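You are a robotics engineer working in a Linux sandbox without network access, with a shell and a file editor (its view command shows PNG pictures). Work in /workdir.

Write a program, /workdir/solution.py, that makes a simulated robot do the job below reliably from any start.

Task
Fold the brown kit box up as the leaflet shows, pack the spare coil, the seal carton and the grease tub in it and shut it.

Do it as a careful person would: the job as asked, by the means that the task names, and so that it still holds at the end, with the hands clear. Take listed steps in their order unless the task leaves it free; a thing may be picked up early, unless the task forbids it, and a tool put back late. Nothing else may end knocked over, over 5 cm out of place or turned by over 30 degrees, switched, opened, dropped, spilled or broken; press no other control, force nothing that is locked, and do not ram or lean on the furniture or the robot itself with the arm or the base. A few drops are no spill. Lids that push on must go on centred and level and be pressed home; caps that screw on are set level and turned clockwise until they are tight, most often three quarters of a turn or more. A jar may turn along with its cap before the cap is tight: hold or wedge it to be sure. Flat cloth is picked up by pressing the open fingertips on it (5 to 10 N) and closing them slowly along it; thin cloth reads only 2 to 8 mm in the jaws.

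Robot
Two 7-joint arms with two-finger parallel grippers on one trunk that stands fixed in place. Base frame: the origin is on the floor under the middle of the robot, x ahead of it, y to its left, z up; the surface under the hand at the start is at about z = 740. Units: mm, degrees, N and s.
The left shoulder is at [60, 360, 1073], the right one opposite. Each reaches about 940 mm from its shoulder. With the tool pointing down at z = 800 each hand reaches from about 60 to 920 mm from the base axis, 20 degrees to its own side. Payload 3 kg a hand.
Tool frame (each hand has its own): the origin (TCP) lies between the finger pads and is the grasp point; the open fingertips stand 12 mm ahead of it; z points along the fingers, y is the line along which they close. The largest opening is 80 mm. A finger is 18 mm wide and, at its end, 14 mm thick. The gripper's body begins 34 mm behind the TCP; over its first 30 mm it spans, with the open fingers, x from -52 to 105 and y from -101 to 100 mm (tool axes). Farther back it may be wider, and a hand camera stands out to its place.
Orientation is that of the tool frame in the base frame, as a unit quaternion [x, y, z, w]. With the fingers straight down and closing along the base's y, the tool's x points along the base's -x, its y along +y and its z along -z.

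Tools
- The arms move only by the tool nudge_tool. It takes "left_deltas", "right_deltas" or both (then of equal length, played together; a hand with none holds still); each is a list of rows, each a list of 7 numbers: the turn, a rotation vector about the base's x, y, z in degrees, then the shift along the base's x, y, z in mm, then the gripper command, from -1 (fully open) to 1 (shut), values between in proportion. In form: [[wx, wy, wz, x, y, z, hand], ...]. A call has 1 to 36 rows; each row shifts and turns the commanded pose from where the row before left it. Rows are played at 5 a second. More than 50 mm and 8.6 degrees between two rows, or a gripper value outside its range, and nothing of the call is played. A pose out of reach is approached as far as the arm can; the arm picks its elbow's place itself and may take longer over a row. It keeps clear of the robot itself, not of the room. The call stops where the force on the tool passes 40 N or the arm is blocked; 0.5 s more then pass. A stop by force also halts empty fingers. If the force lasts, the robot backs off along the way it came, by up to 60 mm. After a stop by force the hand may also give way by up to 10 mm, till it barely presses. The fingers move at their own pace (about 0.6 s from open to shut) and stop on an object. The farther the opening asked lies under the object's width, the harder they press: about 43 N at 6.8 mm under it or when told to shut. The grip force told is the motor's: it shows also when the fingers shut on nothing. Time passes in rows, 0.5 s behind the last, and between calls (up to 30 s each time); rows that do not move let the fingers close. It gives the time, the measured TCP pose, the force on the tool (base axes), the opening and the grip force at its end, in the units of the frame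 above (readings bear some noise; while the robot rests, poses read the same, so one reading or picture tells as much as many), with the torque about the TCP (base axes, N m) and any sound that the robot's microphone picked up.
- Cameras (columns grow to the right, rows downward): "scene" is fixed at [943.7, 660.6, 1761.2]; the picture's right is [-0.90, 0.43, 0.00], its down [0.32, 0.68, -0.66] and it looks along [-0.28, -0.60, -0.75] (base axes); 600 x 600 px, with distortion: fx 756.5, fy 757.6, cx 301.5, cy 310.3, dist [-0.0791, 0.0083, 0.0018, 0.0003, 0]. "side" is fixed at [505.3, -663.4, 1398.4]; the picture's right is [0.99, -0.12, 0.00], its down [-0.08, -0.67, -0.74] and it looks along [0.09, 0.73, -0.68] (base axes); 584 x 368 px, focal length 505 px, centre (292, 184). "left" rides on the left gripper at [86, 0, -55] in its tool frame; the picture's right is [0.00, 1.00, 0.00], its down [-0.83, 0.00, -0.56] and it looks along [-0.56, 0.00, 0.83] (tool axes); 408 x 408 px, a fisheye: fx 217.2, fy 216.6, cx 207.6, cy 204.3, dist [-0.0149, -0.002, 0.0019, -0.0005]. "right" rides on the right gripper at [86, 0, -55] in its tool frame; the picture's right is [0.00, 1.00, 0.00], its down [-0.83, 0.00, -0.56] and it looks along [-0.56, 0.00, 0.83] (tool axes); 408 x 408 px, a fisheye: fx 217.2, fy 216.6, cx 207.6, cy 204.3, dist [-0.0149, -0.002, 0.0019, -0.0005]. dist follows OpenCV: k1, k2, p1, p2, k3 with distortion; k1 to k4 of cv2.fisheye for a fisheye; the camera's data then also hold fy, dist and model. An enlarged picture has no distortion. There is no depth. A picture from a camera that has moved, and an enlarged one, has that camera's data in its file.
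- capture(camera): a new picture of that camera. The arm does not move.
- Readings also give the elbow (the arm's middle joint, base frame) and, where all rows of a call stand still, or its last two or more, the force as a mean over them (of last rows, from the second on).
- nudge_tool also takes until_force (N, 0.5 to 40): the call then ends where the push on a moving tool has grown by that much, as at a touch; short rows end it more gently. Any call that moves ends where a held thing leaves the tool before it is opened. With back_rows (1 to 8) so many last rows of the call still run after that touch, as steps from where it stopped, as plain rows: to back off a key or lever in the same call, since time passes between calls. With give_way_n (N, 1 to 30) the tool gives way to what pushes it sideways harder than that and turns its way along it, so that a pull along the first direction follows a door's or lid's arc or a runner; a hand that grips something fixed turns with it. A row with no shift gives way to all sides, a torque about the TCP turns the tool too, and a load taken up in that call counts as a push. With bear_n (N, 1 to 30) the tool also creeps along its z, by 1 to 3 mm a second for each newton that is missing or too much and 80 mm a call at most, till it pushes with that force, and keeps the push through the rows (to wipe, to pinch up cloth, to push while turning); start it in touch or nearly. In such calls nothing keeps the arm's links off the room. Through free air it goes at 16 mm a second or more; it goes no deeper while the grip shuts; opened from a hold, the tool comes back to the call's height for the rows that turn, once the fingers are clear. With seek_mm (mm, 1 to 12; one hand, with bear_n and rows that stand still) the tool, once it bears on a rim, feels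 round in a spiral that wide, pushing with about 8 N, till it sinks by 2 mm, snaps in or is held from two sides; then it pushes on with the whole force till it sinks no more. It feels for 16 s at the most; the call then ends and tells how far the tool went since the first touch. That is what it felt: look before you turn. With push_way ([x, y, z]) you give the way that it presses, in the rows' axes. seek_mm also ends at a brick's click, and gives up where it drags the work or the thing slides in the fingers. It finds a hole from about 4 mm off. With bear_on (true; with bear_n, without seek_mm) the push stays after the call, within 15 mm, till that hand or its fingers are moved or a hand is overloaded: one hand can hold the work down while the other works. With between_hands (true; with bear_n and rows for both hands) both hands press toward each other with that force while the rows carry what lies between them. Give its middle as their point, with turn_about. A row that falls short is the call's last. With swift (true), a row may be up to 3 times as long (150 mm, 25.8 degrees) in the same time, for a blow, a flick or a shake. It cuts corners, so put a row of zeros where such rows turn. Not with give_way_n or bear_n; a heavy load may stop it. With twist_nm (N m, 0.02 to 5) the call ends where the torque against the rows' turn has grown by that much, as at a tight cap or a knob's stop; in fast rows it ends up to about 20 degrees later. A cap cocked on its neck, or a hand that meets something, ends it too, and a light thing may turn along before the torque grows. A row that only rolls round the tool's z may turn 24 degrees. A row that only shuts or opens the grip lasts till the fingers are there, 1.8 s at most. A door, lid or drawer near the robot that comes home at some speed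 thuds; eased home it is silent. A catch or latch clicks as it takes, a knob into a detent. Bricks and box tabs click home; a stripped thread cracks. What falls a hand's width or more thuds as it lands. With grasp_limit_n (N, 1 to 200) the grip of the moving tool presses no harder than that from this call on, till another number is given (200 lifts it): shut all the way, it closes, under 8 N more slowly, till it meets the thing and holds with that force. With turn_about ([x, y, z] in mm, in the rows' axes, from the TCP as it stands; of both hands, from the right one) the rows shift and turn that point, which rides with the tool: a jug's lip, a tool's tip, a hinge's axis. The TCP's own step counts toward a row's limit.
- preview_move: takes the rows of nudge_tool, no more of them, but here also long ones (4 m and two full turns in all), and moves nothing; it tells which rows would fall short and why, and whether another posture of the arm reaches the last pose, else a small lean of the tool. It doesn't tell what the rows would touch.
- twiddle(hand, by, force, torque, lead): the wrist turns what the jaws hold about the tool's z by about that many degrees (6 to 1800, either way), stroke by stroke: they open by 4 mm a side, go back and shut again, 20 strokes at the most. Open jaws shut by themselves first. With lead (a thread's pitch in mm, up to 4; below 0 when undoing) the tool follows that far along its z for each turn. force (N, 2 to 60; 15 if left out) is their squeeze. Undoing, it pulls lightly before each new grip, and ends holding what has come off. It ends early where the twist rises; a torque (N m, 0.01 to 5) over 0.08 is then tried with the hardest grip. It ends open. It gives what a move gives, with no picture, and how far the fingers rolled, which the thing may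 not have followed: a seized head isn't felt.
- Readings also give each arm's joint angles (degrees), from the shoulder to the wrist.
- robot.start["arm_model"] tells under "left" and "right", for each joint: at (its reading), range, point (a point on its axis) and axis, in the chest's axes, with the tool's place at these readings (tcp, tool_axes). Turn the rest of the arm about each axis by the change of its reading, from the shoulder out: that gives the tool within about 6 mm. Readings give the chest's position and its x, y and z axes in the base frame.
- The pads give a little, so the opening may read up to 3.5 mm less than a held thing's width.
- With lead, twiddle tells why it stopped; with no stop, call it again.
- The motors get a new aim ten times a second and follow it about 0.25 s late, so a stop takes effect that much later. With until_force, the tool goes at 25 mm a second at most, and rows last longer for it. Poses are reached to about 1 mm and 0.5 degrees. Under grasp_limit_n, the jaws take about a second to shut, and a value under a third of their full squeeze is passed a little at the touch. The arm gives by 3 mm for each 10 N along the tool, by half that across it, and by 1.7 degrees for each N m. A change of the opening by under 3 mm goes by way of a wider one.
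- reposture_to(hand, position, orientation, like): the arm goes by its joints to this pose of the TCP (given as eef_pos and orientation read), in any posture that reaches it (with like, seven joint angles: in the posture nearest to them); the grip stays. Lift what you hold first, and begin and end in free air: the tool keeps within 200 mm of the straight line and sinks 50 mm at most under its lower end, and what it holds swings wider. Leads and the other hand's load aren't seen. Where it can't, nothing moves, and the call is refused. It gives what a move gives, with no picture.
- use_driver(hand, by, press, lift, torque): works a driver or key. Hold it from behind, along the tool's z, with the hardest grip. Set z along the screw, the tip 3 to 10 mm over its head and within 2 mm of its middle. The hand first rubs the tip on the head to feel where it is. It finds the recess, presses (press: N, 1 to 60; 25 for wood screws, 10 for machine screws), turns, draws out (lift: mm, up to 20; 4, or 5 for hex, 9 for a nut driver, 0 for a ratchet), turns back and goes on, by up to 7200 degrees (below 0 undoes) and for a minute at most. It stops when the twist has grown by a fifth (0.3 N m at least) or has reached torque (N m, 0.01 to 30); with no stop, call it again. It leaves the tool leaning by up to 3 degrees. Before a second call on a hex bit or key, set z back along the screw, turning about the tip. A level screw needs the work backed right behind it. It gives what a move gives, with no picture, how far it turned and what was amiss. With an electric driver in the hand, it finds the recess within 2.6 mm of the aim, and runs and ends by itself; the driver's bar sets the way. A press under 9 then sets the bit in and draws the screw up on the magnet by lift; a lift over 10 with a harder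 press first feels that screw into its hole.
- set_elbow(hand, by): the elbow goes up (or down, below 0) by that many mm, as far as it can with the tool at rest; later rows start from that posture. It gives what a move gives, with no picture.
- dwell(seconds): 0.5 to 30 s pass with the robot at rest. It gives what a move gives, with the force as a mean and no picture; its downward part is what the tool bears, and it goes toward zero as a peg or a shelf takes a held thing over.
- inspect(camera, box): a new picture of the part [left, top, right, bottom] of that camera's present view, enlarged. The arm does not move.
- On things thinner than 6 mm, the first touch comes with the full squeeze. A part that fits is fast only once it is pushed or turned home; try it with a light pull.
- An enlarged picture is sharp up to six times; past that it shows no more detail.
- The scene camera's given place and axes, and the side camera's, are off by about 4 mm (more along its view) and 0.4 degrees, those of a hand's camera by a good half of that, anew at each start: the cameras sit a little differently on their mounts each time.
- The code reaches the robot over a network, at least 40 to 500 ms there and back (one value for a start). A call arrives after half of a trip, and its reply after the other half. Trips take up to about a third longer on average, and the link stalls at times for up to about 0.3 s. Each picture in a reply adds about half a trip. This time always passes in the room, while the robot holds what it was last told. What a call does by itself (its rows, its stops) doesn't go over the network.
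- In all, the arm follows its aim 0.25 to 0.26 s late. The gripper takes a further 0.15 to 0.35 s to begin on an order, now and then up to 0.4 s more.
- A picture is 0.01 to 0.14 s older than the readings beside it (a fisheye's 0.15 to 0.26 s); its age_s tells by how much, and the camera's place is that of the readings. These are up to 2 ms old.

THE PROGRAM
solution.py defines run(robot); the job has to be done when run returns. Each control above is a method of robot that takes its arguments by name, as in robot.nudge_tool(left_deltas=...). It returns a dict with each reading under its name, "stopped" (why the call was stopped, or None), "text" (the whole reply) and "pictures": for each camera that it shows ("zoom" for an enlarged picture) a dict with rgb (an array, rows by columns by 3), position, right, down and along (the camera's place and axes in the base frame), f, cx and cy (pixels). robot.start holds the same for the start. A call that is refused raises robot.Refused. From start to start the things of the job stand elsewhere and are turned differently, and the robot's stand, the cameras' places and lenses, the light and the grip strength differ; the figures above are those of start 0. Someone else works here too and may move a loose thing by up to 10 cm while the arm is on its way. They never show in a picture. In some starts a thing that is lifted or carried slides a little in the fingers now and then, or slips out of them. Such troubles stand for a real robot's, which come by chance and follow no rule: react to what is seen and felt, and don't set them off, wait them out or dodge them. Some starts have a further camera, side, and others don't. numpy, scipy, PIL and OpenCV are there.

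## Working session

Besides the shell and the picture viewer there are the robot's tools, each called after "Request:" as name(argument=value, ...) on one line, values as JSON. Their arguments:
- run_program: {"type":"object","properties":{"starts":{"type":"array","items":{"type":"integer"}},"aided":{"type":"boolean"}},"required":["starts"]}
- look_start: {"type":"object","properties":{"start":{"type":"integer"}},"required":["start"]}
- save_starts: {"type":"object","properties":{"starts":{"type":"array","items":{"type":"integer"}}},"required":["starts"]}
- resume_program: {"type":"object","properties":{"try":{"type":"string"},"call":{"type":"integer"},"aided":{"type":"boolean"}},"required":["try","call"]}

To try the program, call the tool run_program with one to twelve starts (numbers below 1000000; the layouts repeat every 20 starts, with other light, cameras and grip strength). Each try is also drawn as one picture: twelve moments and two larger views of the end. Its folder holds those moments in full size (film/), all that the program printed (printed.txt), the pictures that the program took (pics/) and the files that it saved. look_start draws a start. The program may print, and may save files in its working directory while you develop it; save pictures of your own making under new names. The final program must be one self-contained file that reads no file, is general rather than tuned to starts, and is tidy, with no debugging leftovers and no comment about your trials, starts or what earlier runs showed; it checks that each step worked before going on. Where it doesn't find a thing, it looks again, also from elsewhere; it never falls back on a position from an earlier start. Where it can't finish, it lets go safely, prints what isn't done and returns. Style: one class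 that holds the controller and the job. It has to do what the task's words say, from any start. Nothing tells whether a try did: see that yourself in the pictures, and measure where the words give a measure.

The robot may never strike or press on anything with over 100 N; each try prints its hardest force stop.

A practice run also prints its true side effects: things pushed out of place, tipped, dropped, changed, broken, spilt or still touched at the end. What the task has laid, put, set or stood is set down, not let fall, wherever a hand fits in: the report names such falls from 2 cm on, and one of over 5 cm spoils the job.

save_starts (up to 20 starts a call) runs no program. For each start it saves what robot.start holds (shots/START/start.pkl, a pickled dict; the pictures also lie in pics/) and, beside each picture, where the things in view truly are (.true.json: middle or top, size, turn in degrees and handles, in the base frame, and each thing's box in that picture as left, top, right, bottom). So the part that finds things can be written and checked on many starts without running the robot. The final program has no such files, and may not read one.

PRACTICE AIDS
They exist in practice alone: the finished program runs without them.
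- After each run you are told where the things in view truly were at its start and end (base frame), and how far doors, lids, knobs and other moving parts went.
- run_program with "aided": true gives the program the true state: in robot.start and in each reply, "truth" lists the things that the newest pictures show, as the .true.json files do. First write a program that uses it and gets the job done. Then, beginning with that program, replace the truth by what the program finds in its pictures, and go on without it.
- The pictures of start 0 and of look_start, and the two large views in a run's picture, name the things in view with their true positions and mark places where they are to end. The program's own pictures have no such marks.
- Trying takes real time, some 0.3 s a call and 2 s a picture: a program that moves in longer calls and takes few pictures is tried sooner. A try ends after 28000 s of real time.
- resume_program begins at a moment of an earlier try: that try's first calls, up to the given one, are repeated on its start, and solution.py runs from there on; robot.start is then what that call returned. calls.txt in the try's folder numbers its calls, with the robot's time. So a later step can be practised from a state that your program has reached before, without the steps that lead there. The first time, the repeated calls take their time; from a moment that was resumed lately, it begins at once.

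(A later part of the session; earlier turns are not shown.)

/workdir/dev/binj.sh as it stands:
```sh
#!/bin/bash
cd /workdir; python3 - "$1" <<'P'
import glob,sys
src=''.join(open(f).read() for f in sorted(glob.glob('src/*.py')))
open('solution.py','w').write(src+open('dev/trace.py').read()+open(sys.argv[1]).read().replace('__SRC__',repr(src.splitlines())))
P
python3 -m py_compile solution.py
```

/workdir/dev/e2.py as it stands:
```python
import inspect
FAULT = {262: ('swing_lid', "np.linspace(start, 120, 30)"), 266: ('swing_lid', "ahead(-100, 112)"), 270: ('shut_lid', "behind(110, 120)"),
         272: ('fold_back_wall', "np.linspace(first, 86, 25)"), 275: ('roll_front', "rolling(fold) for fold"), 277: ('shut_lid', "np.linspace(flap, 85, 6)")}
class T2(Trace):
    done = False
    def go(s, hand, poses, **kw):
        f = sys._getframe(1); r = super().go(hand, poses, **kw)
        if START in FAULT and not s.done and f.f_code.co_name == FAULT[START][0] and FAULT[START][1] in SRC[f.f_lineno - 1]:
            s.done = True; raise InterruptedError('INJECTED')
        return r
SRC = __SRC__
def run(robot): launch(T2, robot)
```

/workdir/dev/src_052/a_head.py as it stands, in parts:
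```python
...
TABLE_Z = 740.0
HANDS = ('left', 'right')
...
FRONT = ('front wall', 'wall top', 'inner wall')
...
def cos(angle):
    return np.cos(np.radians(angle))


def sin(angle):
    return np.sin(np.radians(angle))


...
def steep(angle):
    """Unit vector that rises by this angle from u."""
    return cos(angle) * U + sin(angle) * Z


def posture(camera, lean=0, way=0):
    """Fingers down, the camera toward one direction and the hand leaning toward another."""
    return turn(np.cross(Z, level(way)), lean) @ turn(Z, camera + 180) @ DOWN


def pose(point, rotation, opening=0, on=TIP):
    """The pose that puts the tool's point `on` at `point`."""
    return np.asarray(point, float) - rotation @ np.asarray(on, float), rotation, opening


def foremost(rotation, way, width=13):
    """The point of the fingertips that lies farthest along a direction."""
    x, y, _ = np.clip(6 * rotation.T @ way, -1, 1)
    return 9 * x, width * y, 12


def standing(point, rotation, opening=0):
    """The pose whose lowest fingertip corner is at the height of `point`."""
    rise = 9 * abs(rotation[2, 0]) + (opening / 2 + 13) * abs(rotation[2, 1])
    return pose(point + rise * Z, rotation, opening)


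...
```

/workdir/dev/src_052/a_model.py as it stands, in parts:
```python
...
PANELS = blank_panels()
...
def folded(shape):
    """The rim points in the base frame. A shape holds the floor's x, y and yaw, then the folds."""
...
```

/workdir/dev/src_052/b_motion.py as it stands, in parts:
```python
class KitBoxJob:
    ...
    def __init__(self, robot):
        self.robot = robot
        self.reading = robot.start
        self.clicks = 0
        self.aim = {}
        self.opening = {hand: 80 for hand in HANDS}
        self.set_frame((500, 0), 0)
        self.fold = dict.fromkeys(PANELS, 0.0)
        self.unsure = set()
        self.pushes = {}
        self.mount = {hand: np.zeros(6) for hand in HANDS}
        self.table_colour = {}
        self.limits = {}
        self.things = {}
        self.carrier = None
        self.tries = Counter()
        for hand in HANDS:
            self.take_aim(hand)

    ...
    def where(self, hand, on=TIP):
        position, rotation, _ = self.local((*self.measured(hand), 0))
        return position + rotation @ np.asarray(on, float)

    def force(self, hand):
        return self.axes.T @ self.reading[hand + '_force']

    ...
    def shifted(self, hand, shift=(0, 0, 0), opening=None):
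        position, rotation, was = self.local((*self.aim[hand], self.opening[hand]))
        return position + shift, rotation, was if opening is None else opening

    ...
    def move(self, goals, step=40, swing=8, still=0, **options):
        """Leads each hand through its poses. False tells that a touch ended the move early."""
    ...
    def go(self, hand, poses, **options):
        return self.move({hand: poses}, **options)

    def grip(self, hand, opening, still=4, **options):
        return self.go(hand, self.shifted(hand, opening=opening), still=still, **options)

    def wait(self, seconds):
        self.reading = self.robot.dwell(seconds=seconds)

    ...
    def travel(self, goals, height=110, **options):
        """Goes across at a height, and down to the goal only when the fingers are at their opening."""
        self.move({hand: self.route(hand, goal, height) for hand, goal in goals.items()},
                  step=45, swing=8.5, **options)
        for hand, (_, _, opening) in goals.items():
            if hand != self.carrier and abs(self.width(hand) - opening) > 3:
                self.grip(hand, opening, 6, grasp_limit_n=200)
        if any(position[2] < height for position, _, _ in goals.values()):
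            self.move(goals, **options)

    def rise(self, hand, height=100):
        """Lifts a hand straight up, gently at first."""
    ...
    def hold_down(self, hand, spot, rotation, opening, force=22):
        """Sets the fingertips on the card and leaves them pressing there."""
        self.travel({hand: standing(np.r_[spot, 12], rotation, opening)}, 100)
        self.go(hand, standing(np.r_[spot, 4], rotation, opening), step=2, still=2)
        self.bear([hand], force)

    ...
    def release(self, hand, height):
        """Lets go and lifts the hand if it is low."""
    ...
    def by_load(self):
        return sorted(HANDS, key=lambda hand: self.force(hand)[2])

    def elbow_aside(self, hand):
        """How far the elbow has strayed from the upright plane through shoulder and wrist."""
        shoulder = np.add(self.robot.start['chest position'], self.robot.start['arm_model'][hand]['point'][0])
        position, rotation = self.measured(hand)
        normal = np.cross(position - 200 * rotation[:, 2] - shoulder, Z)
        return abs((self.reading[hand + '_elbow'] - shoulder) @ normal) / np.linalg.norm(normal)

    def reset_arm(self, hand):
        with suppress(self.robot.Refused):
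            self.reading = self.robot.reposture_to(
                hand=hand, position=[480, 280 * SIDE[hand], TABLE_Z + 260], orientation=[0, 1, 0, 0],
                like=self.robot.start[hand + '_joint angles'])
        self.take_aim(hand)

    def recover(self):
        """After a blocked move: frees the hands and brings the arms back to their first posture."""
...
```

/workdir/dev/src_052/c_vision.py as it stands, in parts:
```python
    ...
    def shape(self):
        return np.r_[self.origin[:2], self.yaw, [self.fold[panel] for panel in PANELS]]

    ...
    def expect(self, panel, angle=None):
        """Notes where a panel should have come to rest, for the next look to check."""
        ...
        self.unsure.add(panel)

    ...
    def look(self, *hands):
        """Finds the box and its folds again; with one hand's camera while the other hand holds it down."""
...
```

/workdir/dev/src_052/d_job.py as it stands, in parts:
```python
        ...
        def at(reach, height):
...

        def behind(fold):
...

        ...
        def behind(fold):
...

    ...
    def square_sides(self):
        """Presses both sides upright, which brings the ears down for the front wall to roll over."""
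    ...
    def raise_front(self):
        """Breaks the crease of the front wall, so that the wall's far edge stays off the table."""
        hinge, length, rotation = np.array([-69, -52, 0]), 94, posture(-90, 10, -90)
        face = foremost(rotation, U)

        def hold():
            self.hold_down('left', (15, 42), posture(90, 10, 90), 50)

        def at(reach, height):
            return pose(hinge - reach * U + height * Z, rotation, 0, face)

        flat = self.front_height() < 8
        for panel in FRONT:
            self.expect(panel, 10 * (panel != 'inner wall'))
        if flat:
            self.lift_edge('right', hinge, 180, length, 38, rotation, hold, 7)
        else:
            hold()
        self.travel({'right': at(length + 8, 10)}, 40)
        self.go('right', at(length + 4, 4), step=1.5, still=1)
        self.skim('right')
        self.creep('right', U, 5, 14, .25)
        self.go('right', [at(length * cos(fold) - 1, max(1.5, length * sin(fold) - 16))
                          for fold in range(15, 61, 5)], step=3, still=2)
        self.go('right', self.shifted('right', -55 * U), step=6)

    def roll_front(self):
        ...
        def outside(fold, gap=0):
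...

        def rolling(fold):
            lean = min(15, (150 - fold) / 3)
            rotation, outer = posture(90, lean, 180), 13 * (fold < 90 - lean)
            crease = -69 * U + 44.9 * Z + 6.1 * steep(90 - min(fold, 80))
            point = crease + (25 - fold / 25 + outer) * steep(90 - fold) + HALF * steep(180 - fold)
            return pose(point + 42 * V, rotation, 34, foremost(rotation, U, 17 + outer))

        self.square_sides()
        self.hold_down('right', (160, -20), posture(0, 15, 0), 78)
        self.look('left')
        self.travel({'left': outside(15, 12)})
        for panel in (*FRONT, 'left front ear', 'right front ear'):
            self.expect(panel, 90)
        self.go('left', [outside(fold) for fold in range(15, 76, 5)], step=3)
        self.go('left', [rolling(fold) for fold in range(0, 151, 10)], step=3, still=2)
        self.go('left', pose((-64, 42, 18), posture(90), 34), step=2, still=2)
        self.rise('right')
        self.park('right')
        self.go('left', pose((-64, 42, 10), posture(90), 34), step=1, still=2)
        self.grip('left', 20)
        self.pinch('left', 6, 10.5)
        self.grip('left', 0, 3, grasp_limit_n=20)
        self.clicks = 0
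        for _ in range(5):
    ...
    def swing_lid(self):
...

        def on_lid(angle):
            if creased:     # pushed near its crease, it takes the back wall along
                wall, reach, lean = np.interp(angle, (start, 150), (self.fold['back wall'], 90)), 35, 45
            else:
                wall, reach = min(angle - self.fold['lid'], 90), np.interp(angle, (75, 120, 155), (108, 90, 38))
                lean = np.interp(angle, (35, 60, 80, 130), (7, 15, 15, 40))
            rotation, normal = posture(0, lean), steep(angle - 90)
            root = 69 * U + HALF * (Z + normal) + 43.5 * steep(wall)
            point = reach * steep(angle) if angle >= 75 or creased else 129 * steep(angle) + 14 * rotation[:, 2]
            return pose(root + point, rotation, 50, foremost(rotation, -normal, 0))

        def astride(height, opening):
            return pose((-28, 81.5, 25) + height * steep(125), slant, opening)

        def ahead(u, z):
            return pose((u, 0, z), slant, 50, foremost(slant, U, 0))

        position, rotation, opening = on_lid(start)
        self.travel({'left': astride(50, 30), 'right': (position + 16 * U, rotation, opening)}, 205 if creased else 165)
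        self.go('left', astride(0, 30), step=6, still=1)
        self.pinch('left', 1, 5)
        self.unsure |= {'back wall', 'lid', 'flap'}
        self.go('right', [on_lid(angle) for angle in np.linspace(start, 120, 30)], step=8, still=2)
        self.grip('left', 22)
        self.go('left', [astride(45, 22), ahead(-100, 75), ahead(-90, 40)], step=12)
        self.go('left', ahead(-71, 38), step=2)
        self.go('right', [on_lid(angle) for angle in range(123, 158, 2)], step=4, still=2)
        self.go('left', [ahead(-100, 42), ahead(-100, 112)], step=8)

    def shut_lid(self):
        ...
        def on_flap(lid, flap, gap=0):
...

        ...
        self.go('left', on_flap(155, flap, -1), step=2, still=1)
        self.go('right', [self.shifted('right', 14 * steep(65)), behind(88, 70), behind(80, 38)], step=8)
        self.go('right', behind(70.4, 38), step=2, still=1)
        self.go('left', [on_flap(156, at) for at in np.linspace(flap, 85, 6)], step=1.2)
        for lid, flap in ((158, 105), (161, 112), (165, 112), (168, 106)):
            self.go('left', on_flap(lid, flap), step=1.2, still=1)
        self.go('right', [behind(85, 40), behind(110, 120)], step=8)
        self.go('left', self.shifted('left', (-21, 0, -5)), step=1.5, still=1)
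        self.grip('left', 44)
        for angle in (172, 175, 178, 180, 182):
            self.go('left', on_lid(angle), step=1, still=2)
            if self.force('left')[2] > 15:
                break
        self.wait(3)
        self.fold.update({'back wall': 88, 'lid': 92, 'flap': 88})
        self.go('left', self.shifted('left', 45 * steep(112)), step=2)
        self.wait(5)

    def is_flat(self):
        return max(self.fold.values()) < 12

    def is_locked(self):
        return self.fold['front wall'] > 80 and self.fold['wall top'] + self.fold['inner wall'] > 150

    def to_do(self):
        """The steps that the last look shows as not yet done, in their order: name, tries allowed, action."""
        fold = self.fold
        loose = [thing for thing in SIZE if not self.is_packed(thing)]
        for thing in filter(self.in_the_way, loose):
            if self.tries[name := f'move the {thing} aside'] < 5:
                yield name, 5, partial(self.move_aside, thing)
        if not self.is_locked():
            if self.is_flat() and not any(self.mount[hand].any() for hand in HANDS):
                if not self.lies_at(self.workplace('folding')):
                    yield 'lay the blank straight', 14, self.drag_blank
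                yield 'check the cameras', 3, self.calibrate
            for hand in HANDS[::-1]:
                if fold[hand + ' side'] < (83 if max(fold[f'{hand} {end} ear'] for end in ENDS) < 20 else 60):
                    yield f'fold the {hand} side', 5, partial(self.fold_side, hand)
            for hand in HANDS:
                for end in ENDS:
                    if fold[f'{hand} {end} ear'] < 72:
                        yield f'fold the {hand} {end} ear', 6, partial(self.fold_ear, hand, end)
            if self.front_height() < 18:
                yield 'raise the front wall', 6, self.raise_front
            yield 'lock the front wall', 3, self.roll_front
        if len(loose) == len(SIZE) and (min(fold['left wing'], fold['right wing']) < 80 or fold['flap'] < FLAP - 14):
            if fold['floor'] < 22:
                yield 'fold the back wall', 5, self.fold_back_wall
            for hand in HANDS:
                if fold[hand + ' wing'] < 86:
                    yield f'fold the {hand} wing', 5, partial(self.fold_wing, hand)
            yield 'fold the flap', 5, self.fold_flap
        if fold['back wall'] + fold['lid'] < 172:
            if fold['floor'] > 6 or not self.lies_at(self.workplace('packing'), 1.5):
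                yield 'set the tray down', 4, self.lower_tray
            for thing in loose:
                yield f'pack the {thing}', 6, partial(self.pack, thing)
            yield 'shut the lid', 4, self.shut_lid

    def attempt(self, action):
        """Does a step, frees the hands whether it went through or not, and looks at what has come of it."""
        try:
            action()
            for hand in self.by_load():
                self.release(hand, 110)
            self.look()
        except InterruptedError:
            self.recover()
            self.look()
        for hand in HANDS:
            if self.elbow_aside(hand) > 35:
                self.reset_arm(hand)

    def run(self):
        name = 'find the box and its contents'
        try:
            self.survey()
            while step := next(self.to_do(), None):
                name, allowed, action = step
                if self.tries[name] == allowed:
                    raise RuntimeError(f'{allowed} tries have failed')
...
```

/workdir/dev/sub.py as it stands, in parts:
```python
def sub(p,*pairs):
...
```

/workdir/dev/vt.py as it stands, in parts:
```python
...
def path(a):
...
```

```bash
cd /workdir; cat > /tmp/ed.py <<'E'
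import sys; sys.path.insert(0,'dev')
from sub import sub
sub('src/d_job.py',
("""        self.go('right', at(length + 4, 4), step=1.5, still=1)""","""        self.go('right', at(length + 4, 5.5), step=1.5, still=1)"""),
("""        self.square_sides()
        self.hold_down('right', (160, -20), posture(0, 15, 0), 78)
        self.look('left')
        self.travel({'left': outside(15, 12)})
        for panel in (*FRONT, 'left front ear', 'right front ear'):
            self.expect(panel, 90)
        self.go('left', [outside(fold) for fold in range(15, 76, 5)], step=3)
        self.go('left', [rolling(fold) for fold in range(0, 151, 10)], step=3, still=2)
""","""        def astride(reach, height, opening):
            rotation = posture(90, 25, 180)
            return pose((-reach, 42, height), rotation, opening, foremost(rotation, U, -opening / 2))

        if self.fold['wall top'] + self.fold['inner wall'] > 55:      # it is half rolled already
            start, rolled = astride(120, 16, 80), 90
            stand_up = [astride(*at) for at in np.linspace((85, 24, 80), (71, 37, 34), 12)]
        else:
            start, rolled = outside(15, 12), 0
            stand_up = [outside(fold) for fold in range(15, 76, 5)]
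        self.square_sides()
        self.hold_down('right', (160, -20), posture(0, 15, 0), 78)
        self.look('left')
        self.travel({'left': start}, 130)
        for panel in (*FRONT, 'left front ear', 'right front ear'):
            self.expect(panel, 90)
        self.go('left', stand_up, step=3)
        self.go('left', [rolling(fold) for fold in range(rolled, 151, 10)], step=3, still=2)
"""),
("""        self.travel({'left': astride(50, 30), 'right': (position + 16 * U, rotation, opening)}, 205 if creased else 165)
""","""        self.travel({'left': astride(50, 30), 'right': (position + 16 * U, rotation, opening)},
                    max(165, self.box_height() + 35))
"""),
("""        def on_lid(angle):
            return pose((69 - 112 * cos(angle - 180), 0, 46.3 + 112 * sin(angle)), slant, 44, (0, 22, 12))

        flap = self.fold['flap']
""","""        flap, self.pressed = self.fold['flap'], False
"""),
("""        self.grip('left', 44)
        for angle in (172, 175, 178, 180, 182):
            self.go('left', on_lid(angle), step=1, still=2)
            if self.force('left')[2] > 15:
                break
        self.wait(3)
        self.fold.update({'back wall': 88, 'lid': 92, 'flap': 88})
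        self.go('left', self.shifted('left', 45 * steep(112)), step=2)
        self.wait(5)
""","""        self.grip('left', 44)
        self.press_lid()

    def press_lid(self):
        \"\"\"Presses a lid whose flap is tucked in all the way down, and gives it time to show that it stays.\"\"\"
        def on_lid(angle):
            return pose(69 * U + 46.3 * Z + 112 * steep(angle), posture(90, 22, 180), 44, (0, 22, 12))

        if self.where('left')[2] > 100:
            self.travel({'left': on_lid(158)}, 135)
        self.unsure |= {'back wall', 'lid'}
        for angle in (172, 175, 178, 180, 182):
            self.go('left', on_lid(angle), step=1, still=2)
            if self.force('left')[2] > 15:
                break
        self.wait(3)
        self.fold.update({'back wall': 88, 'lid': 92, 'flap': 88})
        self.go('left', self.shifted('left', 45 * steep(112)), step=2)
        self.wait(5)
        self.pressed = True
"""),
("""        if fold['back wall'] + fold['lid'] < 172:
""","""        if fold['back wall'] + fold['lid'] < 162:
"""),
("""            yield 'shut the lid', 4, self.shut_lid
""","""            yield 'shut the lid', 5, self.shut_lid
        if fold['back wall'] + fold['lid'] < 174 or not self.pressed:
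            yield 'press the lid home', 3, self.press_lid
"""),
("""                    yield f'fold the {hand} side', 5,""","""                    yield f'fold the {hand} side', 8,"""),
("""                yield 'raise the front wall', 6,""","""                yield 'raise the front wall', 8,"""),
("""            yield 'lock the front wall', 3,""","""            yield 'lock the front wall', 4,"""),
("""                    yield f'fold the {hand} wing', 5,""","""                    yield f'fold the {hand} wing', 8,"""),
("""            yield 'fold the flap', 5,""","""            yield 'fold the flap', 8,"""),
("""                yield 'set the tray down', 4,""","""                yield 'set the tray down', 6,"""),
("""                yield f'pack the {thing}', 6,""","""                yield f'pack the {thing}', 8,"""),
("""    def is_flat(self):""","""    def box_height(self):
        return folded(self.shape())[:, 0, 2].max() - TABLE_Z

    def is_flat(self):"""),
("""        try:
            action()
            for hand in self.by_load():
                self.release(hand, 110)
            self.look()
        except InterruptedError:
            self.recover()
            self.look()
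        for hand in HANDS:
            if self.elbow_aside(hand) > 35:
                self.reset_arm(hand)
""","""        try:
            action()
            for hand in self.by_load():
                self.release(hand, 110)
        except InterruptedError:
            self.recover()
        for _ in range(3):
            try:
                self.look()
                break
            except InterruptedError:
                self.recover()
        else:
            raise RuntimeError('the hands cannot get to where they see the box')
        for hand in HANDS:
            if self.elbow_aside(hand) > 35:
                self.reset_arm(hand)
"""),
)
sub('src/b_motion.py',
("""        self.carrier = None
        self.tries = Counter()""","""        self.carrier = None
        self.pressed = False
        self.tries = Counter()"""),
("""            self.move(goals, **options)

    def rise""","""            self.move(goals, step=25, **options)

    def rise"""))
E
python3 /tmp/ed.py; grep -n 'travel(' src/*.py | grep step; python3 - <<'E'
import sys; sys.path.insert(0,'/workdir')
exec(open('/workdir/src/a_head.py').read()+open('/workdir/src/a_model.py').read())
for bw,l,f in ((36,0,59),(47,13,58),(38,0,60),(45,0,60),(70,40,60),(80,50,60)):
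    fold=dict.fromkeys(PANELS,0.);fold.update({'back wall':bw,'lid':l,'flap':f,'left wing':94,'right wing':94,'front wall':90,'wall top':90,'inner wall':90})
    print(bw,l,folded(np.r_[0,0,0,list(fold.values())])[:,0,2].max()-TABLE_Z)
E
```

```text
36 0 136.77312679194267
47 13 174.70341917704673
38 0 141.3482450036829
45 0 156.18643914572363
70 40 168.58287622982584
80 50 142.29282597526026
```

```bash
cd /workdir; python3 - <<'E'
s=open('dev/e2.py').read()
a=s.index('FAULT ='); b=s.index('class T2')
s=s[:a]+'''FAULT = {280: ('roll_front', "rolling(fold) for fold"), 295: ('roll_front', "rolling(fold) for fold"), 281: ('roll_front', "'left', stand_up"),
  282: ('roll_front', "pose((-64, 42, 18)"), 283: ('roll_front', "pose((-64, 42, 10)"), 284: ('shut_lid', "behind(110, 120)"),
  285: ('shut_lid', "on_flap(lid, flap), step=1.2"), 286: ('swing_lid', "np.linspace(start, 120, 30)"), 287: ('roll_front', "standing(np.array([-65, -58, 54])"), 288: ('press_lid', 'on_lid(angle), step=1')}
'''+s[b:]
open('dev/e2.py','w').write(s)
E
dev/binj.sh dev/e2.py
```

```text
(no output)
```

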